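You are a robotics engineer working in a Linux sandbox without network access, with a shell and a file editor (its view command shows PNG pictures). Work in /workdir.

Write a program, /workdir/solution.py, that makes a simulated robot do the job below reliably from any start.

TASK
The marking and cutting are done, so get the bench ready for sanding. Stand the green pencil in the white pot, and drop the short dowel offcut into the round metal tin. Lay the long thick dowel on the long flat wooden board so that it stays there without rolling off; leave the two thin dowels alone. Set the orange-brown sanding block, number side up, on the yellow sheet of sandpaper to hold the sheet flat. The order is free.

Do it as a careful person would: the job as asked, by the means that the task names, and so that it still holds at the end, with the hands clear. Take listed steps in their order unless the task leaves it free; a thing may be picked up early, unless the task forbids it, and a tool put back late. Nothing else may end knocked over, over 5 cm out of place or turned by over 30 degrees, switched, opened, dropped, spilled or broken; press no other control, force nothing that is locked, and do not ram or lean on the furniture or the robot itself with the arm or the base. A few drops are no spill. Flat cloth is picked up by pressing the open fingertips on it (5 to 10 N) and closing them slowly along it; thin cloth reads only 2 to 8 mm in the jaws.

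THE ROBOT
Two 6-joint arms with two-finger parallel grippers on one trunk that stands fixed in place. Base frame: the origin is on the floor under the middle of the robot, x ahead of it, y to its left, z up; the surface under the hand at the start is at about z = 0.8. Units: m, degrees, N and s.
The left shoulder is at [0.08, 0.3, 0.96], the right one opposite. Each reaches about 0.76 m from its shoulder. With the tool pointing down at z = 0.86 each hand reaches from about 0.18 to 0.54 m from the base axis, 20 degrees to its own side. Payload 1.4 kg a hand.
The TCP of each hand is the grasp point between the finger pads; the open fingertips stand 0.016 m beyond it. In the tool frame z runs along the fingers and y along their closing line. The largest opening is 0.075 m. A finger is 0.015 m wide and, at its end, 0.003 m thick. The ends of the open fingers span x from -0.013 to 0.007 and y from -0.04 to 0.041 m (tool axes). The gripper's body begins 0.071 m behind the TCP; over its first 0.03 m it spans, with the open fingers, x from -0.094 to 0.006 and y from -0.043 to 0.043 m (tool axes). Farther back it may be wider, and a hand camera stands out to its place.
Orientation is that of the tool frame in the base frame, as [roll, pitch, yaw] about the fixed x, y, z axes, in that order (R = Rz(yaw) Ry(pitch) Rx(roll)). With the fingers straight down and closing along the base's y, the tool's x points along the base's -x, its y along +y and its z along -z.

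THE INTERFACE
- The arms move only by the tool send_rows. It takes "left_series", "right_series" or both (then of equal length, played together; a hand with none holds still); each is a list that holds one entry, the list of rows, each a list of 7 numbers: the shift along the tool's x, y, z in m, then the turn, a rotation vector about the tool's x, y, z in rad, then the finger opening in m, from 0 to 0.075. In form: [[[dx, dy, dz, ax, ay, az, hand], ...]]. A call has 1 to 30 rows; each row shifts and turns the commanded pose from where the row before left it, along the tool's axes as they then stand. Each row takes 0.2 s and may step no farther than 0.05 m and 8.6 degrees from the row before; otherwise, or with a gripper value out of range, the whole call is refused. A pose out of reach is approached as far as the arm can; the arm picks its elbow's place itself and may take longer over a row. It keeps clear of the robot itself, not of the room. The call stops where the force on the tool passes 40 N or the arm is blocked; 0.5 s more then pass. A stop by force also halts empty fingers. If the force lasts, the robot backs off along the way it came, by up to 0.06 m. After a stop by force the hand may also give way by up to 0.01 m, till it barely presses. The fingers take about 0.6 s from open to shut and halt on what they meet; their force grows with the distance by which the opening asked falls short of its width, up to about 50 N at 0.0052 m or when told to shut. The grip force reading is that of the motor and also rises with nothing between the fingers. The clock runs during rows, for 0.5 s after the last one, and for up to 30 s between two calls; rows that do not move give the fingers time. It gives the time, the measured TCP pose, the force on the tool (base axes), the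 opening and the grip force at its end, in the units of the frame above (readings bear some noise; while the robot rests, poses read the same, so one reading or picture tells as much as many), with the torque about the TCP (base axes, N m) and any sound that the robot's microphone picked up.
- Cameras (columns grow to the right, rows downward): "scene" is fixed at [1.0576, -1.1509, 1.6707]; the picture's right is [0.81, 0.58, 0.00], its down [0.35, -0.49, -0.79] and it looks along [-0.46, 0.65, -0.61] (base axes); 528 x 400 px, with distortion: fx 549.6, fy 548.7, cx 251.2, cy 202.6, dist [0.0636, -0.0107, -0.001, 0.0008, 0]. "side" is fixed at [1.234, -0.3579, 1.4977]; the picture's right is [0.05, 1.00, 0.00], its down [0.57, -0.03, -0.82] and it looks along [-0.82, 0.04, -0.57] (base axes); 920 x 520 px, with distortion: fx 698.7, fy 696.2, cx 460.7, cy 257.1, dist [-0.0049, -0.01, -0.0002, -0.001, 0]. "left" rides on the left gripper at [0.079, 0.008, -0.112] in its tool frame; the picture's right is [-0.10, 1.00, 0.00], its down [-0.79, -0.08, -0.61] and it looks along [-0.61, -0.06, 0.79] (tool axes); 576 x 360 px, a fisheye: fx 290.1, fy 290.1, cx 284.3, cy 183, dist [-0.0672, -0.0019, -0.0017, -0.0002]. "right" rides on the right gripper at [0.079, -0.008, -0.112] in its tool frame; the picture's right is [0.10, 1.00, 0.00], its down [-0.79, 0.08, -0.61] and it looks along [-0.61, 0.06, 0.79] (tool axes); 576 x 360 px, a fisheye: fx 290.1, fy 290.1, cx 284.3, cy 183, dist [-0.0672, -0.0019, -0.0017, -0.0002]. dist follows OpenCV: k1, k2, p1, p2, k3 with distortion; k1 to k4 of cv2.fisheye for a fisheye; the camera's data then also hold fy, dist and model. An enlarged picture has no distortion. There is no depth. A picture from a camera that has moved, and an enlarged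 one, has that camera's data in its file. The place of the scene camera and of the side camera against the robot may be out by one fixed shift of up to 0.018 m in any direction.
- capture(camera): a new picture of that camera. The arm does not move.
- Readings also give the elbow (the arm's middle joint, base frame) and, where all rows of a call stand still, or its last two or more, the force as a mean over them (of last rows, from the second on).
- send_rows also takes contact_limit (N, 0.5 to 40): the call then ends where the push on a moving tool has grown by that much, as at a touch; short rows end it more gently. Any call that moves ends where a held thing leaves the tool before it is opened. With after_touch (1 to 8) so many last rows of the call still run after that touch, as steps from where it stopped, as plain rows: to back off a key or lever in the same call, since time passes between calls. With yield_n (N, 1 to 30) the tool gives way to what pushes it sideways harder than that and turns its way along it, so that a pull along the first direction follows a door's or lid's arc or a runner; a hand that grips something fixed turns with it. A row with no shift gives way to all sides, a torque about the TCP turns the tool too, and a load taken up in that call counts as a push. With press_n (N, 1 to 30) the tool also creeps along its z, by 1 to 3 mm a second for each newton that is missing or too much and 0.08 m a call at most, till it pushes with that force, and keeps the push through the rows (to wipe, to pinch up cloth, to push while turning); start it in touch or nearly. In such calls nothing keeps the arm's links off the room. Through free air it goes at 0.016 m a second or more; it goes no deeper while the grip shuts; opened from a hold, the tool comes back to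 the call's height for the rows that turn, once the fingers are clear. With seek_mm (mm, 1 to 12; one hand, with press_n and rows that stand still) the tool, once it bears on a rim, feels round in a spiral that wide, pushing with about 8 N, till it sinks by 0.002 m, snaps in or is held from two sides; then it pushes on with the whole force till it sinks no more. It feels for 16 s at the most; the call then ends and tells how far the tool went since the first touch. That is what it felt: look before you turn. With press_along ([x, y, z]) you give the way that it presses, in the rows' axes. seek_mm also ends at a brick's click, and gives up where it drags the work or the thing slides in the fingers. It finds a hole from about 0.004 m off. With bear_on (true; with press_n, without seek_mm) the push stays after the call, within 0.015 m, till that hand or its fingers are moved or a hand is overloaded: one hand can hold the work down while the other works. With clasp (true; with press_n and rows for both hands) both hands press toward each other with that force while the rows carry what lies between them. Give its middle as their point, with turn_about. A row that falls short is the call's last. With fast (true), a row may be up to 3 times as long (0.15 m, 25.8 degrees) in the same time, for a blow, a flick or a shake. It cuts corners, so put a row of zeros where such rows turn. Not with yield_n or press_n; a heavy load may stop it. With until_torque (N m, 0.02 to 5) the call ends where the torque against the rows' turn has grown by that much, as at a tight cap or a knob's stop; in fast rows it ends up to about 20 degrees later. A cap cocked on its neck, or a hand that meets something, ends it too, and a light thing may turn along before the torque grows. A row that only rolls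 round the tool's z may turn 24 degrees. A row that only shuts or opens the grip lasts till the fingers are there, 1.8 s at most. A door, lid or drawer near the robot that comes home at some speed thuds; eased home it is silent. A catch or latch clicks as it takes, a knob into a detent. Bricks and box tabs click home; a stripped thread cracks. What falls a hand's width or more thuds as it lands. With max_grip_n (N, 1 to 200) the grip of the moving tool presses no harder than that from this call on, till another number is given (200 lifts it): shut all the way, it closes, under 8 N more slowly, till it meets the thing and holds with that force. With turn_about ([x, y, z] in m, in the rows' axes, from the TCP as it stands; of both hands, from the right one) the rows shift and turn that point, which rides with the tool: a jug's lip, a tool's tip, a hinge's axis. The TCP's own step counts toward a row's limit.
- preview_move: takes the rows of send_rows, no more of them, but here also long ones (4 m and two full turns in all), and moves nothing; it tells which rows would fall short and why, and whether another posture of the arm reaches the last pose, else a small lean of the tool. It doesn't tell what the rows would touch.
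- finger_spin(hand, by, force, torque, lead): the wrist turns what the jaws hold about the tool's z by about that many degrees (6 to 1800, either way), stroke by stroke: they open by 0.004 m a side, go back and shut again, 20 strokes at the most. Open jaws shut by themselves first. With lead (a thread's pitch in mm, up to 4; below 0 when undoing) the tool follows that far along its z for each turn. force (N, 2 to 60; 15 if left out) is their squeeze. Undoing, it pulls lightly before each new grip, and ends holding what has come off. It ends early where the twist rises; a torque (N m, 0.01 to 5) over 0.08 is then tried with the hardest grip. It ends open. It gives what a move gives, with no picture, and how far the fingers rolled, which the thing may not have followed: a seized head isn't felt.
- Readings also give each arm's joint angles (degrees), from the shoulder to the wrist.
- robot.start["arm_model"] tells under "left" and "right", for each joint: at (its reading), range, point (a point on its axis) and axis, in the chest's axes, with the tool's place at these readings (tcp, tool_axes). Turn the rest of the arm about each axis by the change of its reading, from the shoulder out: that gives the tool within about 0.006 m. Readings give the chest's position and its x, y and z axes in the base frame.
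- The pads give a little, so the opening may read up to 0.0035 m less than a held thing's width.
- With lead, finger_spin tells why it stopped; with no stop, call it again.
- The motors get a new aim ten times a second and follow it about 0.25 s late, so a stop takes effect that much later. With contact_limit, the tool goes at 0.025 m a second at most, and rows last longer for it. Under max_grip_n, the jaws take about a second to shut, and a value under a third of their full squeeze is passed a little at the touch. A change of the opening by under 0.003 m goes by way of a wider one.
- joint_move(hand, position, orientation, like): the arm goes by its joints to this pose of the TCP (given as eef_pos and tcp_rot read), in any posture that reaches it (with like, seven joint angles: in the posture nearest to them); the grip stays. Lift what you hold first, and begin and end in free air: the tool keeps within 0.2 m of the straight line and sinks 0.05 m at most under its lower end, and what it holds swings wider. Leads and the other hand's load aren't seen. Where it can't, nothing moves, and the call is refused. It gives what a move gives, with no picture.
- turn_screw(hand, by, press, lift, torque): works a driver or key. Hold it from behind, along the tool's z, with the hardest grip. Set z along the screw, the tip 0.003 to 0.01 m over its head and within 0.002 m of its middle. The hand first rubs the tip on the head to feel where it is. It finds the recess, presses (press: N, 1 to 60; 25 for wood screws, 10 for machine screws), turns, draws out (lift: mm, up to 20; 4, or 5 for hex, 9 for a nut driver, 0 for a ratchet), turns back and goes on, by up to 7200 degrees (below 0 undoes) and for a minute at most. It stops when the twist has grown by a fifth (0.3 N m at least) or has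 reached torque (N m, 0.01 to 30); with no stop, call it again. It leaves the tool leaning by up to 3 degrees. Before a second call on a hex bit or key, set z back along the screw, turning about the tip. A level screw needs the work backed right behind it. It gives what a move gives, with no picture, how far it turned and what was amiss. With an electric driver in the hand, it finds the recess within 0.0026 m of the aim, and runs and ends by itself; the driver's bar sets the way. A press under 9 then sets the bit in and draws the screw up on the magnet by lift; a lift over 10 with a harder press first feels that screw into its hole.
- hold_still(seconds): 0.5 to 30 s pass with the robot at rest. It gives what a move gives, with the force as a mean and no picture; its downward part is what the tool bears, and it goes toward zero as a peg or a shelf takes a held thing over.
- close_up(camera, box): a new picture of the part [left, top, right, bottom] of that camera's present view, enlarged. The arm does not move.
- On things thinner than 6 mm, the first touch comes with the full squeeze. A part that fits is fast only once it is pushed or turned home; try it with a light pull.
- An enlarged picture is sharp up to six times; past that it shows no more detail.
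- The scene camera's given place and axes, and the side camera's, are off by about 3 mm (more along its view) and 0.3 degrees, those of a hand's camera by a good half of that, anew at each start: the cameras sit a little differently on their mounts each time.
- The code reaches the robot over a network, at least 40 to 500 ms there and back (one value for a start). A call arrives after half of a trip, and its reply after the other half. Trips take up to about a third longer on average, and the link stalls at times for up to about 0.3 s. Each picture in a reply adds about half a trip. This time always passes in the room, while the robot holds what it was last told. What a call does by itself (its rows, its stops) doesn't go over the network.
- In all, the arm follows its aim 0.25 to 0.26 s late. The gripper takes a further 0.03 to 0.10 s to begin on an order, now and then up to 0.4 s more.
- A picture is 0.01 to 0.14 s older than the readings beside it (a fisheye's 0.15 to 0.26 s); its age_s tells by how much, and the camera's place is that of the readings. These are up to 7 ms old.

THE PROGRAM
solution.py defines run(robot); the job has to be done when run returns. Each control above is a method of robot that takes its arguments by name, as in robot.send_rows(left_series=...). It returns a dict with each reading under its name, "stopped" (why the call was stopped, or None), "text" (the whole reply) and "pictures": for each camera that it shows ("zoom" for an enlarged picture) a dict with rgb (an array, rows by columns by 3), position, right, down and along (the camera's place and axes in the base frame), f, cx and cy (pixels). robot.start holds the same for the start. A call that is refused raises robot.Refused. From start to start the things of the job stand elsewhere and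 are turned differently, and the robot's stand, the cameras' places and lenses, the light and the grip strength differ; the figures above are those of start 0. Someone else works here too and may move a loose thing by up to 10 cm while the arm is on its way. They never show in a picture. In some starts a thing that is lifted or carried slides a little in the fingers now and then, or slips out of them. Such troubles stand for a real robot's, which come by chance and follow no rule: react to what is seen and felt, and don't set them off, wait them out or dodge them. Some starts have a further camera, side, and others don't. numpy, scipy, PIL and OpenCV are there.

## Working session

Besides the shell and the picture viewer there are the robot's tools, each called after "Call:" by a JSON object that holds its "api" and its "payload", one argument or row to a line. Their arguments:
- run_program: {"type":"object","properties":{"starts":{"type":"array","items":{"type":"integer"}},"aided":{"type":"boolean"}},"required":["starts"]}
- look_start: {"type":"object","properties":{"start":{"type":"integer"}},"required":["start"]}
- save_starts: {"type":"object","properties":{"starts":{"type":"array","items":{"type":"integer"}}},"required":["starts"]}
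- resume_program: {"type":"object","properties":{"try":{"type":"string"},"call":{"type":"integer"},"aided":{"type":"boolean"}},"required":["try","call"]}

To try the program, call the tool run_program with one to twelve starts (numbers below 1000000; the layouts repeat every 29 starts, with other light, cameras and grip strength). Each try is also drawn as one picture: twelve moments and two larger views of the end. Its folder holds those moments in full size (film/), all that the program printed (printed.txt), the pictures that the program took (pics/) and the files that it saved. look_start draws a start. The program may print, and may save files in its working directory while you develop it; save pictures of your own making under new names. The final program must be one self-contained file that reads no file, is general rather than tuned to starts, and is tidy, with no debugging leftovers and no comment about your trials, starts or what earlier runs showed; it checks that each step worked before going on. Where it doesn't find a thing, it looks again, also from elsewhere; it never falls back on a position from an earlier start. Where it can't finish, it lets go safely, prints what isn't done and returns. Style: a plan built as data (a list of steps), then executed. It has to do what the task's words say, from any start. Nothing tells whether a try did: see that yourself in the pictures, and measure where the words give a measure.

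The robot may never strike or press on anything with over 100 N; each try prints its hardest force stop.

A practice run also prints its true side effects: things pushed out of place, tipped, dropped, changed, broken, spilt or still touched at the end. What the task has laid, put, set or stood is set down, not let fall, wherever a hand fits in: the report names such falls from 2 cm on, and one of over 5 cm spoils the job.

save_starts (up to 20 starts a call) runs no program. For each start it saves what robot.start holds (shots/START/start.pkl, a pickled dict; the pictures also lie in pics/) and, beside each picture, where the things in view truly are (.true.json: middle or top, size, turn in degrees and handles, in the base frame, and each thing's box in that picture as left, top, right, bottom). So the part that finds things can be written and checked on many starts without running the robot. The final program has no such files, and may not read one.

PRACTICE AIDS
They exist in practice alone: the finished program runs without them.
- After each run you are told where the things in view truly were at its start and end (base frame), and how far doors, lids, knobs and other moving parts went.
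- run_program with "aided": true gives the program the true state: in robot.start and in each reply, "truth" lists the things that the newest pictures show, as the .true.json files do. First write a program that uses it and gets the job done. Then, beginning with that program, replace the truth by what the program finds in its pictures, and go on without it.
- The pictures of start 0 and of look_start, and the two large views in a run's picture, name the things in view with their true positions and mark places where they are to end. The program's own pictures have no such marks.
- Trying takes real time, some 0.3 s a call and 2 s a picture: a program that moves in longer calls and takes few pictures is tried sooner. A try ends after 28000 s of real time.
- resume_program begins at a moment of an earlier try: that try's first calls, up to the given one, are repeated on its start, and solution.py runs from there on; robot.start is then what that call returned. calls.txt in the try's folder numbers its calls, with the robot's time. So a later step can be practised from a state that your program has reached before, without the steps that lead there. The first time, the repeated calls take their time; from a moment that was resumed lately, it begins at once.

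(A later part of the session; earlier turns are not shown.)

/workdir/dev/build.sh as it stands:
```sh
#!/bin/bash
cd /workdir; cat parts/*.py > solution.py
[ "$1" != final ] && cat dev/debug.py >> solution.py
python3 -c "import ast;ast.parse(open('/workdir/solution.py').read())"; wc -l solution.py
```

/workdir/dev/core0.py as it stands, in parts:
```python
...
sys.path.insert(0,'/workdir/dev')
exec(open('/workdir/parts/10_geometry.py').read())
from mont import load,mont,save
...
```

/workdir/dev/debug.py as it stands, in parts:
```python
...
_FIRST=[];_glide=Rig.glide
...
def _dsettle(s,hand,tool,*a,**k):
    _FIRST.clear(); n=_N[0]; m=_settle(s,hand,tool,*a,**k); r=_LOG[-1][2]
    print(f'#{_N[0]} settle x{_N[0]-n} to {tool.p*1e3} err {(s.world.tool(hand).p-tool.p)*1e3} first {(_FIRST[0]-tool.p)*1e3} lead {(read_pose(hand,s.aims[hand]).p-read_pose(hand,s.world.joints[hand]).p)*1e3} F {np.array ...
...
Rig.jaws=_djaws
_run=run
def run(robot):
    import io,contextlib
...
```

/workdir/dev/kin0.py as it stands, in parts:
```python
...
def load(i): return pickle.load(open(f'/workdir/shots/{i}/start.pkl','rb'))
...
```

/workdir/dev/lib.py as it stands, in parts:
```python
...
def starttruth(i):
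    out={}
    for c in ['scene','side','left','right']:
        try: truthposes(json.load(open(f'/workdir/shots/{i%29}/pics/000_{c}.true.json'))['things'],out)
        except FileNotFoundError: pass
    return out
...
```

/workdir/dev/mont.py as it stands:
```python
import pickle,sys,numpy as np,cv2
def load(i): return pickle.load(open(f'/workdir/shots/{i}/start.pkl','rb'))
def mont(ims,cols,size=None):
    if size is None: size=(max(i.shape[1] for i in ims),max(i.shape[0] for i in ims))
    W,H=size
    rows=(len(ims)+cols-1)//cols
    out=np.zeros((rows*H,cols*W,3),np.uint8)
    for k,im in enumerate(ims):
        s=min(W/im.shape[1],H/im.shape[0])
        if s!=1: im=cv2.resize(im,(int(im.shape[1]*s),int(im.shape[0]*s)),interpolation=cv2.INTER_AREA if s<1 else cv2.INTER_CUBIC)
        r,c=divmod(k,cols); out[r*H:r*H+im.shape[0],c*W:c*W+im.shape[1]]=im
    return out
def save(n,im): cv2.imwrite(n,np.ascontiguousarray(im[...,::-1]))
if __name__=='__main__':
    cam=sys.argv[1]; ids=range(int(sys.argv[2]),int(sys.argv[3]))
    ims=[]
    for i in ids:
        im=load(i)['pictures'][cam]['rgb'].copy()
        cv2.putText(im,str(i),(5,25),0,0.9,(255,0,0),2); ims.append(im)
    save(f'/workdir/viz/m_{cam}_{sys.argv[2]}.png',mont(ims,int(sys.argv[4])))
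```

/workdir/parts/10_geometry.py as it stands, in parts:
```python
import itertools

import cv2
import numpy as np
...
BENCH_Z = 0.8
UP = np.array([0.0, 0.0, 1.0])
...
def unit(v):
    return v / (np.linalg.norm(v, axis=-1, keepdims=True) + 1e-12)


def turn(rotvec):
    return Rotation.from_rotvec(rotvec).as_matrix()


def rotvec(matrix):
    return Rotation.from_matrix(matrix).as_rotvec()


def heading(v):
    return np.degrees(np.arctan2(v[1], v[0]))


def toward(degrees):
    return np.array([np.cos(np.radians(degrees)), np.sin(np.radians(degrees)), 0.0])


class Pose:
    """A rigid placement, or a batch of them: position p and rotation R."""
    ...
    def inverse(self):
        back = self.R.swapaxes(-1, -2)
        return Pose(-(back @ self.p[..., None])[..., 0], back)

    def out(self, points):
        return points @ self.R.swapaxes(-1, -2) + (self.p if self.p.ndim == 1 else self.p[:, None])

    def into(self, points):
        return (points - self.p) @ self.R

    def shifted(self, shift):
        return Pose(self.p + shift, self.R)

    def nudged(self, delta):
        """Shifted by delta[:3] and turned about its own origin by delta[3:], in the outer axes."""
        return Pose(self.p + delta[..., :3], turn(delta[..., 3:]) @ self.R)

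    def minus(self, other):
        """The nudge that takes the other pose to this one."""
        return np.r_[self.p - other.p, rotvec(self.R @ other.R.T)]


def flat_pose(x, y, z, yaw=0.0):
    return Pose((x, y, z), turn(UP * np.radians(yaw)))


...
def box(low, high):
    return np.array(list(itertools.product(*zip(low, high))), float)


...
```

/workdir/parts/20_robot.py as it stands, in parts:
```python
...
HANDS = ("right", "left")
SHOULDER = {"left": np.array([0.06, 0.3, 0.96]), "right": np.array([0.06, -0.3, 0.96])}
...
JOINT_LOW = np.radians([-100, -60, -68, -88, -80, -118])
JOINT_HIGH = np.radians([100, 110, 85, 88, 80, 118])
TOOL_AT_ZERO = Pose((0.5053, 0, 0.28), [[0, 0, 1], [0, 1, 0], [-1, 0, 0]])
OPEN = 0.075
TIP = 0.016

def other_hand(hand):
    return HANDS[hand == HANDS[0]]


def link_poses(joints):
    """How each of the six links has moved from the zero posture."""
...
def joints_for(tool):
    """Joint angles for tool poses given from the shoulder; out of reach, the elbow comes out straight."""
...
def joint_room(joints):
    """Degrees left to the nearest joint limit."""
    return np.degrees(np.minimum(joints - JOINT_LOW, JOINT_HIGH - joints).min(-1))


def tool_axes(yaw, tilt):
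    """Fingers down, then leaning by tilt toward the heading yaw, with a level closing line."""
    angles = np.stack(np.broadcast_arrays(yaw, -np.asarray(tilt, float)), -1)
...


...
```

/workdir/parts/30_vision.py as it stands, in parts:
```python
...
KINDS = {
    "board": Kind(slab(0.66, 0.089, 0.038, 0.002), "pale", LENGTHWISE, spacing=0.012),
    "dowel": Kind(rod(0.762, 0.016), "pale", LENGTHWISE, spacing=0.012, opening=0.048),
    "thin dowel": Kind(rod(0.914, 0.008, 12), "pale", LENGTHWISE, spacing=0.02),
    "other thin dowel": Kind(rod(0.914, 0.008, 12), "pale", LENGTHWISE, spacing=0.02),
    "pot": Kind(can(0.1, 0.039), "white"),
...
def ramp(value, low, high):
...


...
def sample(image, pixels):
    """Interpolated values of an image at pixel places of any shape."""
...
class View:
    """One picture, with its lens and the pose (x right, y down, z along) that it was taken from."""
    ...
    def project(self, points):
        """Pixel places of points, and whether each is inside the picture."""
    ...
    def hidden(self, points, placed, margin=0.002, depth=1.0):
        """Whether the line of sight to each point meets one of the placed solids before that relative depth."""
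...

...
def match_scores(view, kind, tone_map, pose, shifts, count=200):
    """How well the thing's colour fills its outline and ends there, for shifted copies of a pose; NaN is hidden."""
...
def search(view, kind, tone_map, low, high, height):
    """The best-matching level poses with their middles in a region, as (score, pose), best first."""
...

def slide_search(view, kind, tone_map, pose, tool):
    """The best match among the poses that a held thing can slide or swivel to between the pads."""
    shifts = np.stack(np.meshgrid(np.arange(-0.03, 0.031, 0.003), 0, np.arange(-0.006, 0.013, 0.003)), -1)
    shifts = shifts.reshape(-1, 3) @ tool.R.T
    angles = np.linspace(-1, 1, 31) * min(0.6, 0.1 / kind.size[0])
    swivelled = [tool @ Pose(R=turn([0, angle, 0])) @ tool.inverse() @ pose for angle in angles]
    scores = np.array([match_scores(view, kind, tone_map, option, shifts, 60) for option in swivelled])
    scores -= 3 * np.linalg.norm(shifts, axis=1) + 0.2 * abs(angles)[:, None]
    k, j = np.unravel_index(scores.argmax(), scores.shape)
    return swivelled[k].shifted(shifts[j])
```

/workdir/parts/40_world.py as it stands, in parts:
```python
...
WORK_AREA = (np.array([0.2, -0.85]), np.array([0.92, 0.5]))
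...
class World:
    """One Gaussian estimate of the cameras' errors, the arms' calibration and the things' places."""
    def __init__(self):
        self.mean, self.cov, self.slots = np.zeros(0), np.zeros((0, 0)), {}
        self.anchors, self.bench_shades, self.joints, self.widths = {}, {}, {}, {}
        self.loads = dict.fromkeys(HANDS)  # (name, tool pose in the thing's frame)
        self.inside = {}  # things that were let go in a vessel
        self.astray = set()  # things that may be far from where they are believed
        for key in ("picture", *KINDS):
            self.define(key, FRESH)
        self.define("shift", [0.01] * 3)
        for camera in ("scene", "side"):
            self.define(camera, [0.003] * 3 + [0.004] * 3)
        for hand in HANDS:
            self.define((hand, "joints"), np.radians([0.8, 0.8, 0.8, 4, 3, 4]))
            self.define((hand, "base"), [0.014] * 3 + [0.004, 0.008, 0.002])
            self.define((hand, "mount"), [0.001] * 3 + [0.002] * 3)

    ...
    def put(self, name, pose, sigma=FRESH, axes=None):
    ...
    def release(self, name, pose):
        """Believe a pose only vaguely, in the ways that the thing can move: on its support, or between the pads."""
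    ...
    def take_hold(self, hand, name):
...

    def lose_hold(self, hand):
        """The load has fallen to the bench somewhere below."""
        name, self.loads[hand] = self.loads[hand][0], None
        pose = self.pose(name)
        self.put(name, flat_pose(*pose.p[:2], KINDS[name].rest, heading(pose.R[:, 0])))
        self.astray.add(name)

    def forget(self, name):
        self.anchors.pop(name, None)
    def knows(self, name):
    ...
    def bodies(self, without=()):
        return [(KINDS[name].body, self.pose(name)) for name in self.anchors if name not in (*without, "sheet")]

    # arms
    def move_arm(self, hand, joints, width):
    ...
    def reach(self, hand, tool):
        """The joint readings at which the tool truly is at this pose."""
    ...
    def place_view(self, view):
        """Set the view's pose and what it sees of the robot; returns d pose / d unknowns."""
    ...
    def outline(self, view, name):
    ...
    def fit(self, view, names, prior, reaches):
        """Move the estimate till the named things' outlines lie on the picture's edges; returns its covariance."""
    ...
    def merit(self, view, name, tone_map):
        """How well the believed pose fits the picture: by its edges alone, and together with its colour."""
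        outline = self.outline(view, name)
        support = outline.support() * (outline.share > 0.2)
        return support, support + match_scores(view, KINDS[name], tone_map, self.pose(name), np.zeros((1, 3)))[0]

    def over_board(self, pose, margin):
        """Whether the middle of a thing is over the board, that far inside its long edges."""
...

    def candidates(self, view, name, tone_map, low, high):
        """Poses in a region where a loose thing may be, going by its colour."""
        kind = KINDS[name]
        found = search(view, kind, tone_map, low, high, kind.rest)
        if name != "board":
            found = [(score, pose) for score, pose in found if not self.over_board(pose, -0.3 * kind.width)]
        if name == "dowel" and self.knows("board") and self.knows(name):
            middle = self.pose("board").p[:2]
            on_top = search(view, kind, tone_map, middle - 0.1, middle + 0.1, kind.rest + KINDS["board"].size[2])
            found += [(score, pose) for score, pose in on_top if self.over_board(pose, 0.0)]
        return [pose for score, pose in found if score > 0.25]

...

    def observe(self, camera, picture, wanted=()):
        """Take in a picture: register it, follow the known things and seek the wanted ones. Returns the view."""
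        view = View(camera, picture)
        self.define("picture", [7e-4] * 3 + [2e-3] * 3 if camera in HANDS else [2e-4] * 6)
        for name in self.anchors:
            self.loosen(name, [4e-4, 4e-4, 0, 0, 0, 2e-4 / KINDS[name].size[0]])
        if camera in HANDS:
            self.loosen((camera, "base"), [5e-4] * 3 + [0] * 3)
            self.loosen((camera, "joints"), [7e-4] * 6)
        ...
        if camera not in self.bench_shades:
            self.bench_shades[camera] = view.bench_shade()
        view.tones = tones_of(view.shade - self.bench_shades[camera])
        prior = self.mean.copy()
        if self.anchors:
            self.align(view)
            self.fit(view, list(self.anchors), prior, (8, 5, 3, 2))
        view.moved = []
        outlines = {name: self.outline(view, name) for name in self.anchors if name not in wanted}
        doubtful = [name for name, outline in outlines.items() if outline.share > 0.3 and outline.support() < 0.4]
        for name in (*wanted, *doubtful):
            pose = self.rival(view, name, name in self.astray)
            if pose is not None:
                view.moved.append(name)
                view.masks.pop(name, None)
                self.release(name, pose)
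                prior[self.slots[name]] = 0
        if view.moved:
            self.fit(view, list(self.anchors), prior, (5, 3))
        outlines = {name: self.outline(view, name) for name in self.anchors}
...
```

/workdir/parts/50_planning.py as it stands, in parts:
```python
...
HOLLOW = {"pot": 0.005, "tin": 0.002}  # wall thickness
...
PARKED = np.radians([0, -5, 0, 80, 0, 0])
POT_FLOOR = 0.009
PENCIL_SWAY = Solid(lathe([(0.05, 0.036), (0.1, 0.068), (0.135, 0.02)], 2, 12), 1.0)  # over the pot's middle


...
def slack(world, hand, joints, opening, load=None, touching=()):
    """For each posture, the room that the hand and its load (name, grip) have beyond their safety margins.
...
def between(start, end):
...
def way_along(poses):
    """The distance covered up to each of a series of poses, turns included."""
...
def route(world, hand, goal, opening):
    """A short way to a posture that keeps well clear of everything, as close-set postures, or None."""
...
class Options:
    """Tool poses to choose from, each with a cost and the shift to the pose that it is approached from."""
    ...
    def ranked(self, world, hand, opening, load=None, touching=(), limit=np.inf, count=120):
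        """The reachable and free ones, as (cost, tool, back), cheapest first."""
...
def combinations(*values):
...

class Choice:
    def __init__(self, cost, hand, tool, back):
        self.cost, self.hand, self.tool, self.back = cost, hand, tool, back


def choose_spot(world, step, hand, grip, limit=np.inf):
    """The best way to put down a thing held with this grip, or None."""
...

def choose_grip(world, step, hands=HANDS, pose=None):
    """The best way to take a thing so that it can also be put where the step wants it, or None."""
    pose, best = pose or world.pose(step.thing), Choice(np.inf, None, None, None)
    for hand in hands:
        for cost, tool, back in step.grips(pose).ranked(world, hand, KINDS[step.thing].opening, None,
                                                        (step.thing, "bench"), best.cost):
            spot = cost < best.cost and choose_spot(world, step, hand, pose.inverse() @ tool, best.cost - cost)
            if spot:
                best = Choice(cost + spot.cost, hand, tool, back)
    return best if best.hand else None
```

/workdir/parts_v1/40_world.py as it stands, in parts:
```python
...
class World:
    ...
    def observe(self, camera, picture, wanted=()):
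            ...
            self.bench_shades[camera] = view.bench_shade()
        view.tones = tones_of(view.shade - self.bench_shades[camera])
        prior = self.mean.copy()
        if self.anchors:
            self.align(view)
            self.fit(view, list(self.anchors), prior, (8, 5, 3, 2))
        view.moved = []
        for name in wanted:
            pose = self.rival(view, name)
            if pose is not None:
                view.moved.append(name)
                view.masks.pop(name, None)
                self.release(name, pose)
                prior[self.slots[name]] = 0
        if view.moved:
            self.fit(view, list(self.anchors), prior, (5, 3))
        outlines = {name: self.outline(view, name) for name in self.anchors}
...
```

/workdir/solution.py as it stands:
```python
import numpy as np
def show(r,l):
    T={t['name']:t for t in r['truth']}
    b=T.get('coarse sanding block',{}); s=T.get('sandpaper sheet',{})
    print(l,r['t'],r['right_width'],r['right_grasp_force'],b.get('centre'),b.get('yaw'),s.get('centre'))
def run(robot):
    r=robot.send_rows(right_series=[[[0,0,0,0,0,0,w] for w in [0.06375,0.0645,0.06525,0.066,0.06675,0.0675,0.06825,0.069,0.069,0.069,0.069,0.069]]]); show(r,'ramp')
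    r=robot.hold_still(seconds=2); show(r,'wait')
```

View /workdir/viz/a.png

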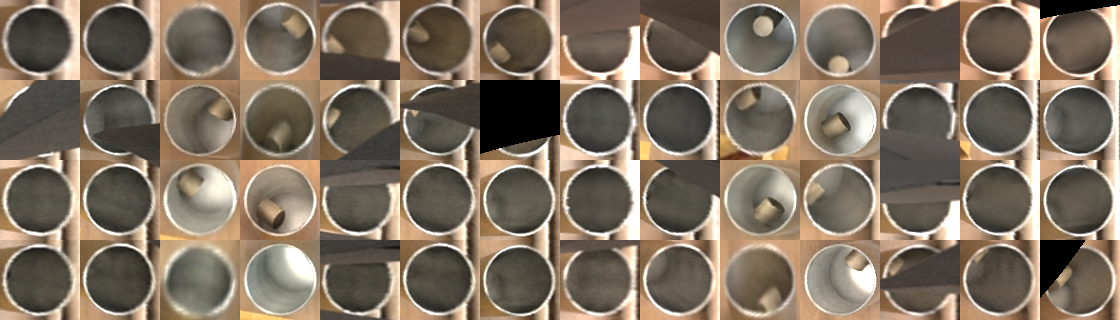

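```bash
cd /workdir && cat > /tmp/b.py <<'EOF'
import sys; sys.path.insert(0,'/workdir/dev')
from lib import *
D=pickle.load(open('/tmp/vess.pkl','rb'))
for name,vessel,hue,th in (('offcut','tin',(1,0,-1),.15),('offcut','tin',(1,0,-1),.1),('pencil','pot',(-1,1,0),.15)):
  res={0:[],1:[]}
  for k,d in D.items():
    if vessel not in d['seen']: continue
    v=View(d['cam'],d['pic']); v.pose=Pose(*d['pose']); P=Pose(*d['an'][vessel]); kind=KINDS[vessel]
    g=np.stack(np.meshgrid(*[np.arange(-.05,.05,.002)]*2,kind.size[2]/2),-1).reshape(-1,3); g=g[np.hypot(g[:,0],g[:,1])<kind.width/2-.008]
    px,ok=v.project(P.p+g); ok&=sample(cv2.dilate(d['robot'].astype(np.float32),np.ones((7,7))),px)<.1
    if ok.mean()<.3: continue
    h=sample(v.shade,px[ok])@hue; res[name in d['inside']].append(d['cam'][:2]+str((h>np.median(h)+th).sum()*4))
  print(name,th,'empty',' '.join(r for r in res[0] if r[2:]!='0'),len(res[0]),'\n   full',' '.join(res[1]))
EOF
export OPENBLAS_NUM_THREADS=1; python3 /tmp/b.py
```

```text
offcut 0.15 empty  28 
   full sc0 si580 ri0 ri0 ri4 sc0 si152 ri0 ri0 sc528 si0 ri4 ri0 sc440 si1408 ri0 ri0 ri0 sc736 si860 ri0 ri0 ri0 sc656 si76 ri0 ri0 sc0 si452 ri0 ri16
offcut 0.1 empty ri4 le28 28 
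   full sc0 si788 ri0 ri0 ri72 sc44 si472 ri0 ri0 sc656 si0 ri128 ri0 sc624 si1812 ri0 ri0 ri0 sc904 si1228 ri0 ri0 ri0 sc1052 si224 ri0 ri0 sc0 si484 ri0 ri140
pencil 0.15 empty  19 
   full sc24 si416 ri192 sc36 si268 ri444 ri436 sc100 si168 ri460 ri432 sc160 si312 ri300 sc240 si152 ri128 si292 ri404 sc0 si0 ri392 sc160 si52 ri400 ri384
```

```bash
cd /workdir && python3 - <<'EOF'
def sub(f,a,b):
    s=open(f).read(); assert s.count(a)==1,(f,a,s.count(a)); open(f,'w').write(s.replace(a,b))
def cut(f,a,b,new):
    s=open(f).read(); i=s.index(a); j=s.index(b,i) if b else len(s); open(f,'w').write(s[:i]+new+s[j:])
V='parts/30_vision.py'
sub(V,'''def slide_search(''','''def vacated(view, kind, tone_map, old, new):
    """Whether the picture shows bare the places that a thing would have left by moving from one pose to another."""
    points = old.out(kind.core)
    points = points[~view.hidden(points, [(kind.body, new)], depth=np.inf)]
    pixels, seen = view.project(points)
    tones = sample(tone_map, pixels[seen])
    tones = tones[np.isfinite(tones)]
    return len(points) < 3 or (len(tones) >= 2 and tones.mean() < 0.4)


def slide_search(''')
W='parts/40_world.py'
sub(W,'''        return support, support + match_scores(view, KINDS[name], tone_map, self.pose(name), np.zeros((1, 3)))[0]''',
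'''        colour = match_scores(view, KINDS[name], tone_map, self.pose(name), np.zeros((1, 3)))[0]
        return support, support * (0.7 + 0.3 * ramp(outline.share, 0.2, 0.7)) + colour''')
cut(W,'    def candidates(','    def observe(','''    def candidates(self, view, name, tone_map):
        """Poses in which a loose thing may be, going by its colour."""
        kind, (low, high) = KINDS[name], WORK_AREA
        if not self.knows(name) or name in self.astray:
            regions = [WORK_AREA]
        else:
            pose = self.pose(name)
            regions = [(np.maximum(low, pose.p[:2] - 0.14), np.minimum(high, pose.p[:2] + 0.14))]
            if vacated(view, kind, tone_map, pose, pose.shifted(-UP)):
                regions.append(WORK_AREA)
        found = [entry for region in regions for entry in search(view, kind, tone_map, *region, kind.rest)]
        if name != "board":
            found = [(score, pose) for score, pose in found if not self.over_board(pose, -0.3 * kind.width)]
        if name == "dowel" and self.knows("board") and name in self.astray:
            middle = self.pose("board").p[:2]
            on_top = search(view, kind, tone_map, middle - 0.1, middle + 0.1, kind.rest + KINDS["board"].size[2])
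            found += [(score, pose) for score, pose in on_top if self.over_board(pose, 0.0)]
        return [pose for score, pose in found if score > 0.25]

    def rival(self, view, name):
        """A pose that explains the picture clearly better than the one believed, or None."""
        kind, tone_map, holder = KINDS[name], self.tone_map(view, name), self.holder(name)
        best, starts, to_beat, old = None, [], 0.85, None
        if self.knows(name):
            old = self.pose(name)
            starts, to_beat = [old], max(to_beat, self.merit(view, name, tone_map)[1] + (0.06 if kind.long else 0.2))
        if holder:
            starts.append(slide_search(view, kind, tone_map, old, self.tool(holder)))
        else:
            starts += self.candidates(view, name, tone_map)
        saved = self.mean.copy(), self.cov.copy(), dict(self.anchors)
        for start in starts:
            self.release(name, start)
            self.fit(view, [name], self.mean.copy(), (5, 3, 2))
            pose, (support, merit) = self.pose(name), self.merit(view, name, tone_map)
            if old is not None and name not in self.astray:
                merit -= 0.2 * (np.linalg.norm(pose.p - old.p) > 0.14)
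                support *= vacated(view, kind, tone_map, old, pose)
            if support > 0.6 and merit > to_beat:
                best, to_beat = pose, merit
            self.mean, self.cov, self.anchors = (part.copy() for part in saved)
            self.place_view(view)
        return best

    def patch_area(self, view, name, hue):
        """The area in the middle of a thing's top, or of a vessel's mouth, that stands out in this hue."""
        kind, step = KINDS[name], 0.002
        grid = np.stack(np.meshgrid(*[np.arange(-0.05, 0.05, step)] * 2, kind.size[2] / 2), -1).reshape(-1, 3)
        points = self.pose(name).out(grid[np.hypot(grid[:, 0], grid[:, 1]) < kind.width / 2 - 0.008])
        pixels, seen = view.project(points)
        seen &= ~view.hidden(points, view.robot_parts + self.bodies([name]), 0.006)
        if seen.mean() < 0.4:
            return 0.0
        values = sample(view.shade, pixels[seen]) @ hue
        return (values > np.median(values) + 0.11).sum() * step ** 2

''')
sub(W,'''for name in self.anchors if name not in wanted}''','''for name in self.anchors
                    if name not in wanted and not self.holder(name)}''')
sub(W,'self.rival(view, name, name in self.astray)','self.rival(view, name)')
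sub(W,'''    def lose_hold(self, hand):
        """The load has fallen to the bench somewhere below."""
        name, self.loads[hand] = self.loads[hand][0], None
        pose = self.pose(name)
        self.put(name, flat_pose(*pose.p[:2], KINDS[name].rest, heading(pose.R[:, 0])))
        self.astray.add(name)
''','''    def lose_hold(self, hand):
        """The load has left the fingers and lies on what is below it. Returns its name."""
        name, self.loads[hand] = self.loads[hand][0], None
        pose = self.pose(name)
        height = KINDS[name].rest + KINDS["board"].size[2] * self.over_board(pose, 0.0)
        self.put(name, flat_pose(*pose.p[:2], height, heading(pose.R[:, 0])))
        return name
''')
P='parts/50_planning.py'
sub(P,'''class Choice:
    def __init__(self, cost, hand, tool, back):
        self.cost, self.hand, self.tool, self.back = cost, hand, tool, back

''','''def onto_bench(origin, grip):
    """Back on the bench, at or near the pose that the thing was taken from."""
    yaw, x, y = combinations([0, -20, 20], *[np.arange(-0.06, 0.061, 0.02)] * 2)
    turned = Pose(origin.p + np.c_[x, y, 0 * x], turn(np.outer(np.radians(yaw), UP)) @ origin.R)
    return Options(turned @ grip, (yaw / 20) ** 2 + (np.hypot(x, y) / 0.03) ** 2, UP * 0.03)


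def presses(pose, name):
    """Tool poses with the nearly shut fingertips on a thing's top."""
    yaw, tilt, along = combinations(np.arange(-90, 91, 15), np.arange(0, 61, 10), [0, -0.2, 0.2, -0.38, 0.38])
    R, size = tool_axes(yaw, tilt), KINDS[name].size
    tips = box((-0.008, 0, TIP), (0.007, 0, TIP))
    lowest = np.einsum("nij,nj->ni", R, tips[(R[:, 2] @ tips.T).argmin(1)])
    points = pose.out(np.outer(along * min(size[0], 0.12), (1, 0, 0))) + UP * size[2] / 2
    return Options(Pose(points - lowest, R), (tilt / 35) ** 2 + (along / 0.3) ** 2, UP * 0.025)


def views_onto(point):
    """Tool poses from which the hand's camera looks steeply down on a point."""
    yaw, tilt, distance = combinations(np.arange(-180, 180, 15), [-20, -10, 0, 10, 20], [0.23, 0.28])
    R = tool_axes(yaw, tilt)
    tools = Pose(point - distance[:, None] * (R @ CLEAR_SIGHT) - R @ CAMERA_PLACE, R)
    return Options(tools, ((tilt + 20) / 15) ** 2 + 5 * distance, 0.0)


Choice = namedtuple("Choice", "cost hand tool back")

''')
open(P,'a').write('''

def choose_drag(world, step):
    """A press on an awkwardly placed thing and a shift along the bench that make it easy to grip, or None."""
    name, best, least = step.thing, None, np.inf
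    pose, kind = world.pose(name), KINDS[name]
    for hand in HANDS:
        for cost, tool, back in presses(pose, name).ranked(world, hand, DRAG_OPENING, None, (name,))[:1]:
            for length, way in itertools.product((0.03, 0.06, 0.09), range(0, 360, 30)):
                shift = length * toward(way)
                joints = world.reach(hand, tool.shifted(np.outer([0.5, 1], shift)))
                on_sheet = abs(world.pose("sheet").into(pose.shifted(shift).out(kind.dots))) < KINDS["sheet"].size / 2
                total = cost + 20 * length + 5 * on_sheet[:, :2].all(1).any()
                if total < least and joint_room(joints).min() > 2 and slack(
                        world, hand, joints, DRAG_OPENING, (name, pose.inverse() @ tool), ("bench",)).min() > 0.005:
                    grip = choose_grip(world, step, pose.shifted(shift))
                    if grip and total + grip.cost < least:
                        best, least = (Choice(cost, hand, tool, back), shift), total + grip.cost
    return best
''')
sub(P,'def choose_grip(world, step, hands=HANDS, pose=None):','def choose_grip(world, step, pose=None):')
sub(P,'''    for hand in hands:
''','''    for hand in HANDS:
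''')
sub(P,'''POT_FLOOR = 0.009
''','''POT_FLOOR = 0.009
DRAG_OPENING = 0.012
''')
sub('parts/20_robot.py','BENCH_Z','BENCH_Z') if False else None
sub('parts/10_geometry.py','import itertools\n','import itertools\nfrom collections import namedtuple\n')
EOF
grep -n "^TIP" parts/*.py; sed -i 's/^TIP = 0.016$/TIP = 0.016\nCAMERA_PLACE = np.array([0.079, 0, -0.112])\nCLEAR_SIGHT = np.array([-0.34, 0, 0.94])  # a line of sight from there that passes the fingers/' parts/20_robot.py
cat > parts/60_rig.py <<'EOF'


# ---------------------------------------------------------------- moving and looking

class Trouble(Exception):
    """An attempt cannot go on as planned."""


FRICTION = np.radians([0.16, 0.58, 0.2, 0.1, 0.15, 0.15])  # how far a moving joint trails its command
PRESSING = 0.018  # a command this far ahead of the tool means that something is in the way


def read_pose(hand, joints):
    """The tool pose that the robot reports at these joint readings."""
    return Pose(SHOULDER[hand]) @ link_poses(joints)[5] @ TOOL_AT_ZERO


class Rig:
    """The robot, driven by where its tools truly are."""

    def __init__(self, robot):
        self.robot, self.world = robot, World()
        self.fixed_cameras = [camera for camera in ("scene", "side") if camera in robot.start["pictures"]]
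        self.note(robot.start)
        self.aims, self.openings = dict(self.world.joints), dict.fromkeys(HANDS, OPEN)
        self.drags = dict.fromkeys(HANDS, np.zeros(6))  # the way that each joint last moved

    def note(self, reply):
        for hand in HANDS:
            turned = Rotation.from_euler("xyz", reply[f"{hand}_tcp_rot"], degrees=True)
            tool = Pose(reply[f"{hand}_eef_pos"] - SHOULDER[hand], turned.as_matrix())
            self.world.move_arm(hand, joints_for(tool), reply[f"{hand}_width"])

    def send(self, hand, aims):
        """Command these postures, one a row, with the present opening."""
        rows = [self.aims[hand]]
        for aim in aims:
            parts = int(np.ceil(way_along(read_pose(hand, np.array([rows[-1], aim])))[-1] / 0.042))
            rows += list(np.linspace(rows[-1], aim, parts + 1)[1:])
        for first in range(0, len(rows) - 1, 30):
            batch = np.array(rows[first:first + 31])
            poses = read_pose(hand, batch)
            steps = poses[:-1].inverse() @ poses[1:]
            series = np.c_[steps.p, rotvec(steps.R), np.full(len(steps.p), self.openings[hand])]
            try:
                reply = self.robot.send_rows(**{f"{hand}_series": [series.tolist()]})
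            except self.robot.Refused as refusal:
                raise Trouble(f"a move was refused ({refusal})") from refusal
            self.aims[hand] = batch[-1]
            self.note(reply)
            stopped = reply["stopped"] or next((key for key in reply if "out of reach" in key), None)
            if stopped:
                self.aims[hand], self.drags[hand] = self.world.joints[hand], np.zeros(6)
            load = self.world.loads[hand]
            if load and not self.holds(hand, load[0]):
                self.world.astray.add(self.world.lose_hold(hand))
                raise Trouble(f"the {load[0]} slipped out of the fingers")
            if stopped:
                raise Trouble(f"the {hand} arm was stopped ({stopped})")

    def follow(self, hand, path, speed, keep_bias, friction=FRICTION):
        """Move through close-set postures, starting and ending gently, with the command ahead by the friction.

        What the command is ahead beyond that is kept or let fade."""
        way = way_along(read_pose(hand, path))
        count = int(np.ceil(1.3 * way[-1] / (0.2 * speed)))
        pace = np.minimum(1.6 * np.sin((np.arange(count) + 0.5) / count * np.pi), 1)
        parts = np.cumsum(pace) / pace.sum()
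        rows = np.stack([np.interp(parts * way[-1], way, column) for column in path.T], -1)
        last, drag, aims = self.world.joints[hand], self.drags[hand], []
        bias = self.aims[hand] - last - friction * drag
        for row, part in zip(rows, parts):
            drag, last = np.clip(drag + (row - last) / np.radians(0.2), -1, 1), row
            aims.append(row + friction * drag + bias * (1 if keep_bias else 1 - part))
        self.drags[hand] = drag
        self.send(hand, aims + aims[-1:])

    def travel(self, hand, goal):
        """Go to a posture by a free way."""
        for _ in range(2):
            path = route(self.world, hand, goal, max(self.world.widths[hand], self.openings[hand]))
            if path is None:
                raise Trouble(f"there is no free way for the {hand} hand")
            self.follow(hand, path, 0.12 if self.world.loads[hand] else 0.17, keep_bias=False)
            if np.linalg.norm(self.lead(hand)) < 0.03:
                return
            self.aims[hand] = self.world.joints[hand]

    def glide(self, hand, tool, speed=0.06, friction=FRICTION):
        """Go straight to a tool pose."""
        start = self.world.tool(hand)
        line = start.nudged(np.outer(np.linspace(0, 1, 15), tool.minus(start)))
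        self.follow(hand, np.clip(self.world.reach(hand, line), JOINT_LOW, JOINT_HIGH), speed, True, friction)

    def shift(self, hand, by, speed=0.06):
        self.glide(hand, self.world.tool(hand).shifted(by), speed)

    def lead(self, hand):
        """How far the command lies ahead of the tool."""
        return read_pose(hand, self.aims[hand]).p - read_pose(hand, self.world.joints[hand]).p

    def settle(self, hand, tool, tolerance, speed=0.04):
        """Go straight to a tool pose and work off what is left, but not against a hindrance. Returns the miss."""
        for boldness in (1, 0.6, 0.4, 0.3, 0.2, 0.2, 0.2, 0.2):
            self.glide(hand, tool, speed, boldness * FRICTION)
            miss = tool.p - self.world.tool(hand).p
            if np.linalg.norm(miss) < tolerance or self.lead(hand) @ unit(miss) > PRESSING:
                break
        return np.linalg.norm(miss)

    def ease(self, hand):
        """Stop pushing: command the posture that the arm has."""
        self.drags[hand] = np.zeros(6)
        self.send(hand, [self.world.joints[hand]] * 2)

    def jaws(self, hand, opening, rows=3):
        opening = float(np.clip(opening, 0, OPEN))
        if opening != self.openings[hand]:
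            self.openings[hand] = opening
            self.send(hand, [self.aims[hand]] * rows)

    def holds(self, hand, name):
        return abs(self.world.widths[hand] - KINDS[name].width + 0.001) < 0.004

    def look(self, camera, wanted=()):
        return self.world.observe(camera, self.robot.capture(camera=camera)["pictures"][camera], wanted)

    def park(self, *hands):
        for hand in hands:
            if abs(self.world.joints[hand] - PARKED).max() > 0.05:
                self.travel(hand, PARKED)
EOF
cat > parts/70_job.py <<'EOF'


# ---------------------------------------------------------------- finding things

LOOKOUTS = {"right": np.radians([(0, 13, -5, 74, 0, 0), (-22, 36, -34, 76, 0, 0), (21, 30, -23, 73, 0, -25)]),
            "left": np.radians([(-24, 31, -28, 79, 0, 0), (-35, 35, -25, 68, 0, 25)])}


def survey(rig):
    """Look the bench over with every camera, which also tells how the arms truly stand."""
    world = rig.world
    for hand in HANDS:
        rig.shift(hand, UP * 0.1, 0.15)
        rig.follow(hand, between(world.joints[hand], PARKED), 0.17, keep_bias=False)
    for camera in itertools.chain(rig.fixed_cameras, tour(rig, reversed(HANDS))):
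        rig.look(camera, [name for name in KINDS if not world.knows(name) or KINDS[name].long])


def tour(rig, hands):
    """Take the hands to their lookouts, yielding the camera at each."""
    for hand in hands:
        for lookout in LOOKOUTS[hand]:
            rig.travel(hand, lookout)
            yield hand
        rig.park(hand)


def viewpoints(rig, names):
    """Cameras to seek things with, one after the other; the hands move only as the need arises."""
    world = rig.world
    yield from rig.fixed_cameras
    rig.park(*HANDS)
    yield from rig.fixed_cameras
    for name in filter(world.knows, sorted(names)):
        top = world.pose(name).p + UP * KINDS[name].size[2] / 2
        views = [Choice(cost, hand, tool, back) for hand in HANDS if not world.loads[hand]
                 for cost, tool, back in views_onto(top).ranked(world, hand, OPEN)[:1]]
        if views:
            _, hand, tool, _ = min(views, key=lambda view: view.cost)
            rig.travel(hand, world.reach(hand, tool))
            yield hand
            rig.park(hand)
    yield from tour(rig, HANDS)


def sight(rig, names, cameras):
    """Look till each of the things has been seen; returns those that no camera showed."""
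    unseen = set(names)
    for camera in cameras:
        unseen -= rig.look(camera, [name for name in KINDS if name in unseen]).seen
        if not unseen:
            break
    return unseen


def find(rig, *names):
    """Make sure of where things are now: near their last places first, then anywhere on the bench."""
    for _ in range(2):
        names = sight(rig, names, viewpoints(rig, names))
        if not names:
            return
        rig.world.astray |= names
    raise Trouble(f"the {' and the '.join(sorted(names))} cannot be found")


def apart(name, first, second):
    """How far the outline of a thing lies apart between two poses."""
    corners = KINDS[name].body.corners
    return np.linalg.norm(first.out(corners)[:, None] - second.out(corners), axis=-1).min(1).max()


# ---------------------------------------------------------------- taking and placing

AWKWARD = 9.0  # the cost of a grip from which a thing is better moved first


def drag(rig, name, press, shift):
    """Draw a thing along the bench with the fingertips on its top."""
    world, hand = rig.world, press.hand
    planned = world.pose(name)
    rig.park(other_hand(hand))
    rig.jaws(hand, DRAG_OPENING)
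    rig.travel(hand, world.reach(hand, press.tool.shifted(press.back)))
    if not sight(rig, [name], (hand, *rig.fixed_cameras)) and apart(name, world.pose(name), planned) < 0.008:
        rig.settle(hand, press.tool.shifted(0.4 * press.back), 0.003)
        rig.settle(hand, press.tool.shifted(-UP * 0.004), 0.002)
        start = world.pose(name).inverse() @ world.tool(hand)
        rig.shift(hand, shift, 0.03)
        world.put(name, planned.shifted((world.tool(hand).p - (planned @ start).p) * (1, 1, 0)))
        world.astray.add(name)
        rig.shift(hand, UP * 0.05)
    rig.park(hand)
    find(rig, name)


def hover(rig, step):
    """Bring an open hand close over the thing, wherever that is moved to meanwhile. Returns the grip to take."""
    world, name = rig.world, step.thing
    for _ in range(5):
        choice = choose_grip(world, step)
        if choice is None:
            raise Trouble(f"the {name} cannot be gripped where it is")
        hand, planned = choice.hand, world.pose(name)
        grip, cameras = planned.inverse() @ choice.tool, (hand, *rig.fixed_cameras)
        rig.park(other_hand(hand))
        rig.jaws(hand, KINDS[name].opening)
        rig.travel(hand, world.reach(hand, choice.tool.shifted(choice.back)))
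        if sight(rig, [name], cameras):
            find(rig, name)
        elif apart(name, world.pose(name), planned) < 0.008:
            rig.settle(hand, (world.pose(name) @ grip).shifted(0.65 * choice.back), 0.003)
            if not sight(rig, [name], cameras) and apart(name, world.pose(name), planned) < 0.012:
                return choice._replace(tool=world.pose(name) @ grip)
            rig.shift(hand, 0.5 * choice.back)
    raise Trouble(f"the {name} is not where it was seen")


def pick(rig, step):
    """Take the step's thing and lift it a little. Returns the hand that holds it."""
    world, name = rig.world, step.thing
    find(rig, name, step.target)
    for _ in range(2):
        choice = choose_grip(world, step)
        remedy = (choice is None or choice.cost > AWKWARD) and choose_drag(world, step, choice)
        if not remedy:
            break
        drag(rig, name, *remedy)
    _, hand, tool, back = hover(rig, step)
    for part, tolerance in ((0.45, 0.0015), (0.2, 0.003), (0.0, 0.0015)):
        miss = rig.settle(hand, tool.shifted(part * back), tolerance)
    if miss > 0.005:
        raise Trouble(f"the fingers do not get down round the {name}")
    rig.jaws(hand, 0.0, 5)
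    if not rig.holds(hand, name):
        raise Trouble(f"the fingers missed the {name}")
    tool = world.tool(hand)
    world.put(name, world.pose(name).shifted(-tool.R[:, 1] * tool.into(world.pose(name).p)[1]))
    world.origins[name] = world.pose(name)
    world.take_hold(hand, name)
    rig.shift(hand, 0.035 * unit(back))
    rig.look(hand)
    return hand


def recheck(rig, step, hand):
    """Look at the target, and at a held thing that may swivel. Returns whether the target was seen."""
    views = [rig.look(hand, [step.target])]
    views += [rig.look(camera, [step.target] + [step.thing] * step.swivels) for camera in rig.fixed_cameras]
    return any(step.target in view.seen for view in views)


def place(rig, step, hand):
    """Bring the held thing to its target, wherever that is moved to meanwhile, and let go of it there."""
    world, name, sought = rig.world, step.thing, False
    for _ in range(6):
        choice = choose_spot(world, step, hand, world.loads[hand][1])
        if choice is None:
            raise Trouble(f"the {step.target} cannot be reached with the {name}")
        goal = world.pose(step.target).inverse() @ choice.tool @ world.loads[hand][1].inverse()
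        rig.travel(hand, world.reach(hand, choice.tool.shifted(choice.back)))
        if not (recheck(rig, step, hand) or sought):
            find(rig, step.target)
            sought = True
            continue
        planned = world.pose(step.target)
        tool = planned @ goal @ world.loads[hand][1]
        if np.linalg.norm(tool.minus(choice.tool) * (1, 1, 1, 0.1, 0.1, 0.1)) > 0.008:
            continue
        lower(rig, hand, tool, choice.back)
        sight(rig, [step.target], (hand, *rig.fixed_cameras))
        if apart(step.target, world.pose(step.target), planned) < 0.015:
            return let_go(rig, hand, choice.back, step.target if step.target in HOLLOW else None)
        rig.shift(hand, choice.back)
    raise Trouble(f"the {name} cannot be lined up with the {step.target}")


def lower(rig, hand, tool, back):
    """Ease the held thing down to where it is let go, or till it bears on something just short of there."""
    rig.settle(hand, tool.shifted(back), 0.006)
    rig.settle(hand, tool.shifted(unit(back) * 0.012), 0.004)
    if rig.settle(hand, tool, 0.002, 0.02) > 0.03:
        raise Trouble(f"something is in the way of the {rig.world.loads[hand][0]}")
    rig.ease(hand)


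def let_go(rig, hand, back, vessel=None):
    """Open just enough to free the thing and keep it from rolling, then wider, and leave the way the hand came."""
    world = rig.world
    name = world.lose_hold(hand)
    if vessel:
        world.forget(name)
        world.inside[name] = vessel
    rig.jaws(hand, KINDS[name].width + 0.006, 8)
    rig.jaws(hand, KINDS[name].width + 0.016, 5)
    rig.shift(hand, unit(back) * 0.08)
    rig.look(hand)


def put_back(rig, hand):
    """Set the held thing down on the bench again: where it came from, or else right below."""
    world = rig.world
    name, grip = world.loads[hand]
    spots = onto_bench(world.origins[name], grip).ranked(world, hand, KINDS[name].width + 0.014, (name, grip),
                                                         ("bench",))
    try:
        for _, tool, back in spots[:1]:
            rig.travel(hand, world.reach(hand, tool.shifted(back)))
            lower(rig, hand, tool, back)
    except Trouble as trouble:
        print(f"While putting the {name} back: {trouble}")
    if world.loads[hand]:
        height = world.pose(name).out(KINDS[name].body.corners)[:, 2].min() - BENCH_Z
        for _ in range(int(height / 0.01)):
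            if rig.settle(hand, world.tool(hand).shifted(-UP * 0.01), 0.004) > 0.004:
                break
        world.astray.add(name)
        let_go(rig, hand, UP)


def clear_hands(rig):
    """Put down what is held, draw the hands back from the work and park them."""
    world = rig.world
    for hand in HANDS * 2:
        try:
            tool = world.tool(hand)
            if world.loads[hand]:
                put_back(rig, hand)
            elif tool.p[2] < BENCH_Z + 0.13:
                rig.jaws(hand, max(rig.openings[hand], world.widths[hand] + 0.015))
                rig.shift(hand, 0.07 * unit(UP - 0.5 * tool.R[:, 2]))
            rig.park(hand)
        except Trouble as trouble:
            print(f"While clearing the {hand} hand: {trouble}")


# ---------------------------------------------------------------- the job

WARM, GREEN, DARK = np.array([1, 0, -1]), np.array([-1, 1, 0]), np.array([-0.25, -0.25, 0])


def shows_patch(rig, name, hue, area):
    """Whether some camera shows such a patch on the thing's top or in its mouth."""
    for camera in viewpoints(rig, [name]):
        view = rig.look(camera, [name])
        if name in view.seen and rig.world.patch_area(view, name, hue) > area:
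            return True
    return False


def resting_place(rig, name, support):
    """A thing's pose in its support's frame, or None while it is still moving."""
    world, poses = rig.world, []
    for _ in range(2):
        rig.note(rig.robot.hold_still(seconds=1.5))
        world.astray.add(name)
        find(rig, name, support)
        poses.append(world.pose(support).inverse() @ world.pose(name))
    return poses[1] if apart(name, *poses) < 0.012 else None


def dowel_lies_on_board(rig):
    place, half = resting_place(rig, "dowel", "board"), KINDS["board"].size / 2
    if place is None:
        return False
    ends = place.out(np.outer([-1, 1], (half[0], 0, 0)))
    return abs(place.p[0]) < 0.1 and (abs(ends[:, 1]) < half[1] - 0.012).all() and (ends[:, 2] > half[2]).all()


def block_lies_on_sheet(rig):
    place = resting_place(rig, "block", "sheet")
    return place is not None and np.hypot(*place.p[:2]) < 0.03 and shows_patch(rig, "block", DARK, 4e-5)


def offcut_is_in_tin(rig):
    return not rig.world.knows("offcut") and shows_patch(rig, "tin", WARM, 6e-5)


def pencil_is_in_pot(rig):
    return not rig.world.knows("pencil") and shows_patch(rig, "pot", GREEN, 6e-5)


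Step = namedtuple("Step", "words thing target grips spots check rests_on swivels", defaults=((), False))
PLAN = [
    Step("lay the thick dowel on the board", "dowel", "board", dowel_grips, along_board, dowel_lies_on_board,
         rests_on=("board",)),
    Step("drop the offcut into the tin", "offcut", "tin", offcut_grips, into_tin, offcut_is_in_tin),
    Step("set the sanding block on the sandpaper", "block", "sheet", block_grips, onto_sheet, block_lies_on_sheet,
         rests_on=("bench",)),
    Step("stand the pencil in the pot", "pencil", "pot", pencil_grips, into_pot, pencil_is_in_pot, swivels=True),
]
ATTEMPTS = 3
ROUNDS = 3


def succeeds(rig, words, action):
    """Run an action that tells whether it worked; after trouble, the hands are cleared."""
    try:
        return action(rig)
    except Trouble as trouble:
        print(f"While trying to {words}: {trouble}")
        clear_hands(rig)
        return False


def carry_out(rig, step):
    def attempt(rig):
        hand = pick(rig, step)
        place(rig, step, hand)
        rig.park(hand)
        return step.check(rig)

    return any(succeeds(rig, step.words, attempt) for _ in range(ATTEMPTS))


def run(robot):
    rig, left = Rig(robot), PLAN
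    succeeds(rig, "look the bench over", survey)
    for _ in range(ROUNDS):
        for step in left:
            carry_out(rig, step)
        left = [step for step in PLAN if not succeeds(rig, step.words, step.check)]
        if not left:
            break
    clear_hands(rig)
    print("Not done: " + "; ".join(step.words for step in left) if left else "The bench is ready for sanding.")
EOF
python3 - <<'EOF'
def sub(f,a,b):
    s=open(f).read(); assert s.count(a)==1,(f,a,s.count(a)); open(f,'w').write(s.replace(a,b))
sub('/workdir/parts/40_world.py','''        self.astray = set()''','''        self.origins = {}  # where things were taken from
        self.astray = set()''')
sub('/workdir/parts/50_planning.py','''def choose_drag(world, step):
    """A press on an awkwardly placed thing and a shift along the bench that make it easy to grip, or None."""
    name, best, least = step.thing, None, np.inf
''','''def choose_drag(world, step, present):
    """A press on a thing and a shift along the bench that allow a better grip than the present one, or None."""
    name, best, least = step.thing, None, present.cost + 3 if present else np.inf
''')
D='/workdir/dev/debug.py'
sub(D,"    _FIRST.clear(); n=_N[0]; m=_settle","    _FIRST.clear(); n=_N[0]; m=_settle")
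sub(D,"_run=run\n","""for _nm in ('drag','put_back','find'):
    def _wrap(f,nm):
        def g(rig,*a): print(f'#{_N[0]} {nm}' if nm=='find' else f'{_N[0]} {nm}',[x for x in a if isinstance(x,(str,np.ndarray))]); return f(rig,*a)
        return g
    globals()[_nm]=_wrap(globals()[_nm],_nm)
_pa=World.patch_area
def _dpa(s,v,n,h): a=_pa(s,v,n,h); print(f'#{_N[0]} patch {n} {a*1e6:.0f}'); return a
World.patch_area=_dpa
def _chk(f):
    def g(rig):
        n=_N[0]; r=f(rig); print(('#' if r and _N[0]-n<9 else '')+f'{_N[0]} check {f.__name__} {r} in {_N[0]-n} calls'); return r
    return g
PLAN=[s._replace(check=_chk(s.check)) for s in PLAN]
_run=run
""")
EOF
cat > dev/t_plan.py <<'EOF'
from lib import *
def desc(w,c):
    q=np.degrees(w.reach(c.hand,c.tool)); z=c.tool.R[:,2]
    return f'{c.hand[0]} c{c.cost:.0f} t{np.degrees(np.arccos(-z[2].clip(-1,1))):.0f} r{np.degrees(np.arcsin(c.tool.R[2,1])):.0f}'
for i in eval(sys.argv[1]):
    w=World(); T=starttruth(i)
    for n,p in T.items(): w.put(n,p.shifted([float(sys.argv[2]),0,0]))
    for h in HANDS: w.joints[h]=PARKED; w.widths[h]=OPEN
    o='';t=time.time()
    for st in PLAN:
        c=choose_grip(w,st)
        if not c or c.cost>AWKWARD:
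            o+=st.thing+(f' {desc(w,c)}' if c else ' NONE'); d=choose_drag(w,st,c)
            if d: o+=f' drag {desc(w,d[0])} {d[1][:2]*1e3} > '; w.put(st.thing,w.pose(st.thing).shifted(d[1])); c=choose_grip(w,st)
        if not c: continue
        g=w.pose(st.thing).inverse()@c.tool; s=choose_spot(w,st,c.hand,g)
        if c.cost>5 or o.endswith('> '): o+=f'{st.thing} {desc(w,c)} > {desc(w,s)[2:]} | '
        w.put(st.thing,s.tool@g.inverse())
        if st.target in HOLLOW:
            w.forget(st.thing); w.inside[st.thing]=st.target
            if not views_onto(w.pose(st.target).p+UP*.04).ranked(w,'right',OPEN): o+=' noview '+st.target
    if o: print(i,o,f'{time.time()-t:.0f}s',flush=True)
EOF
dev/build.sh; export OPENBLAS_NUM_THREADS=1; python3 dev/t_plan.py "range(15)" 0 > /tmp/p1 2>&1 & python3 dev/t_plan.py "range(15,29)" 0 > /tmp/p2 2>&1; wait; cat /tmp/p1 /tmp/p2
```

```text
parts/20_robot.py:14:TIP = 0.016
1614 solution.py
0  noview tin noview pot 2s
1  noview tin noview pot 1s
2  noview tin noview pot 2s
3  noview pot 1s
4  noview pot 4s
5  noview tinblock l c15 t49 r-10 drag l c0 t20 r0 [-77.9 -45. ] > block r c1 t30 r0 > c0 t30 r0 |  noview pot 7s
6  noview tinblock NONE drag r c3 t60 r-0 [-90.   0.] > block r c8 t49 r-10 > c0 t49 r-10 |  noview pot 2s
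7  noview pot 2s
8  noview tin noview pot 2s
9  noview pot 2s
10  noview tin noview pot 1s
11  noview tinpencil r c5 t30 r0 > c4 t60 r-22 |  noview pot 3s
13  noview tin noview pot 2s
15  noview pot 2s
16  noview tin noview pot 1s
18  noview tinblock r c6 t48 r-5 > c1 t48 r-5 |  noview pot 1s
19  noview pot 2s
20  noview tin noview pot 3s
21  noview pot 1s
22  noview pot 2s
23  noview pot 1s
24  noview pot 1s
25  noview pot 1s
26  noview pot 2s
27  noview pot 1s
28  noview tin noview pot 2s
```

```bash
cd /workdir && python3 - <<'EOF'
def cut(f,a,b,new):
    s=open(f).read(); i=s.index(a); j=s.index(b,i) if b else len(s); open(f,'w').write(s[:i]+new+s[j:])
cut('parts/50_planning.py','def views_onto','Choice = ','''def views_onto(point):
    """Tool poses from which the hand's camera looks as steeply as may be down on a point, past the fingers."""
    way, slant, spin, aside, distance = combinations(np.arange(-90, 91, 30), np.arange(0, 51, 10), np.arange(0, 360, 20),
                                                     np.radians([15, 25]), [0.19, 0.23, 0.28])
    sight = tool_axes(way, slant)
    R = sight @ turn(np.outer(np.radians(spin), UP)) @ turn(np.outer(aside, (0, 1, 0)))
    return Options(Pose(point - distance[:, None] * sight[:, :, 2] - R @ CAMERA_PLACE, R), (slant / 15) ** 2, 0.0)


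''')
s=open('parts/20_robot.py').read(); open('parts/20_robot.py','w').write(''.join(l for l in s.splitlines(True) if not l.startswith('CLEAR_SIGHT')))
s=open('dev/t_plan.py').read()
s=s.replace("""            if not views_onto(w.pose(st.target).p+UP*.04).ranked(w,'right',OPEN): o+=' noview '+st.target""","""            vs=views_onto(w.pose(st.target).p+UP*KINDS[st.target].size[2]/2).ranked(w,'right',OPEN)
            if not vs or vs[0][0]>5: o+=f' view {st.target} {vs and round(vs[0][0],1)} '""")
open('dev/t_plan.py','w').write(s)
EOF
dev/build.sh; export OPENBLAS_NUM_THREADS=1; python3 dev/t_plan.py "range(15)" 0 > /tmp/p1 2>&1 & python3 dev/t_plan.py "range(15,29)" 0 > /tmp/p2 2>&1; wait; cat /tmp/p1 /tmp/p2 | tr '\n' ';'
```

```text
1614 solution.py
5 block l c15 t49 r-10 drag l c0 t20 r0 [-77.9 -45. ] > block r c1 t30 r0 > c0 t30 r0 |  7s;6 block NONE drag r c3 t60 r-0 [-90.   0.] > block r c8 t49 r-10 > c0 t49 r-10 |  3s;11 pencil r c5 t30 r0 > c4 t60 r-22 |  4s;18 block r c6 t48 r-5 > c1 t48 r-5 |  1s;
```

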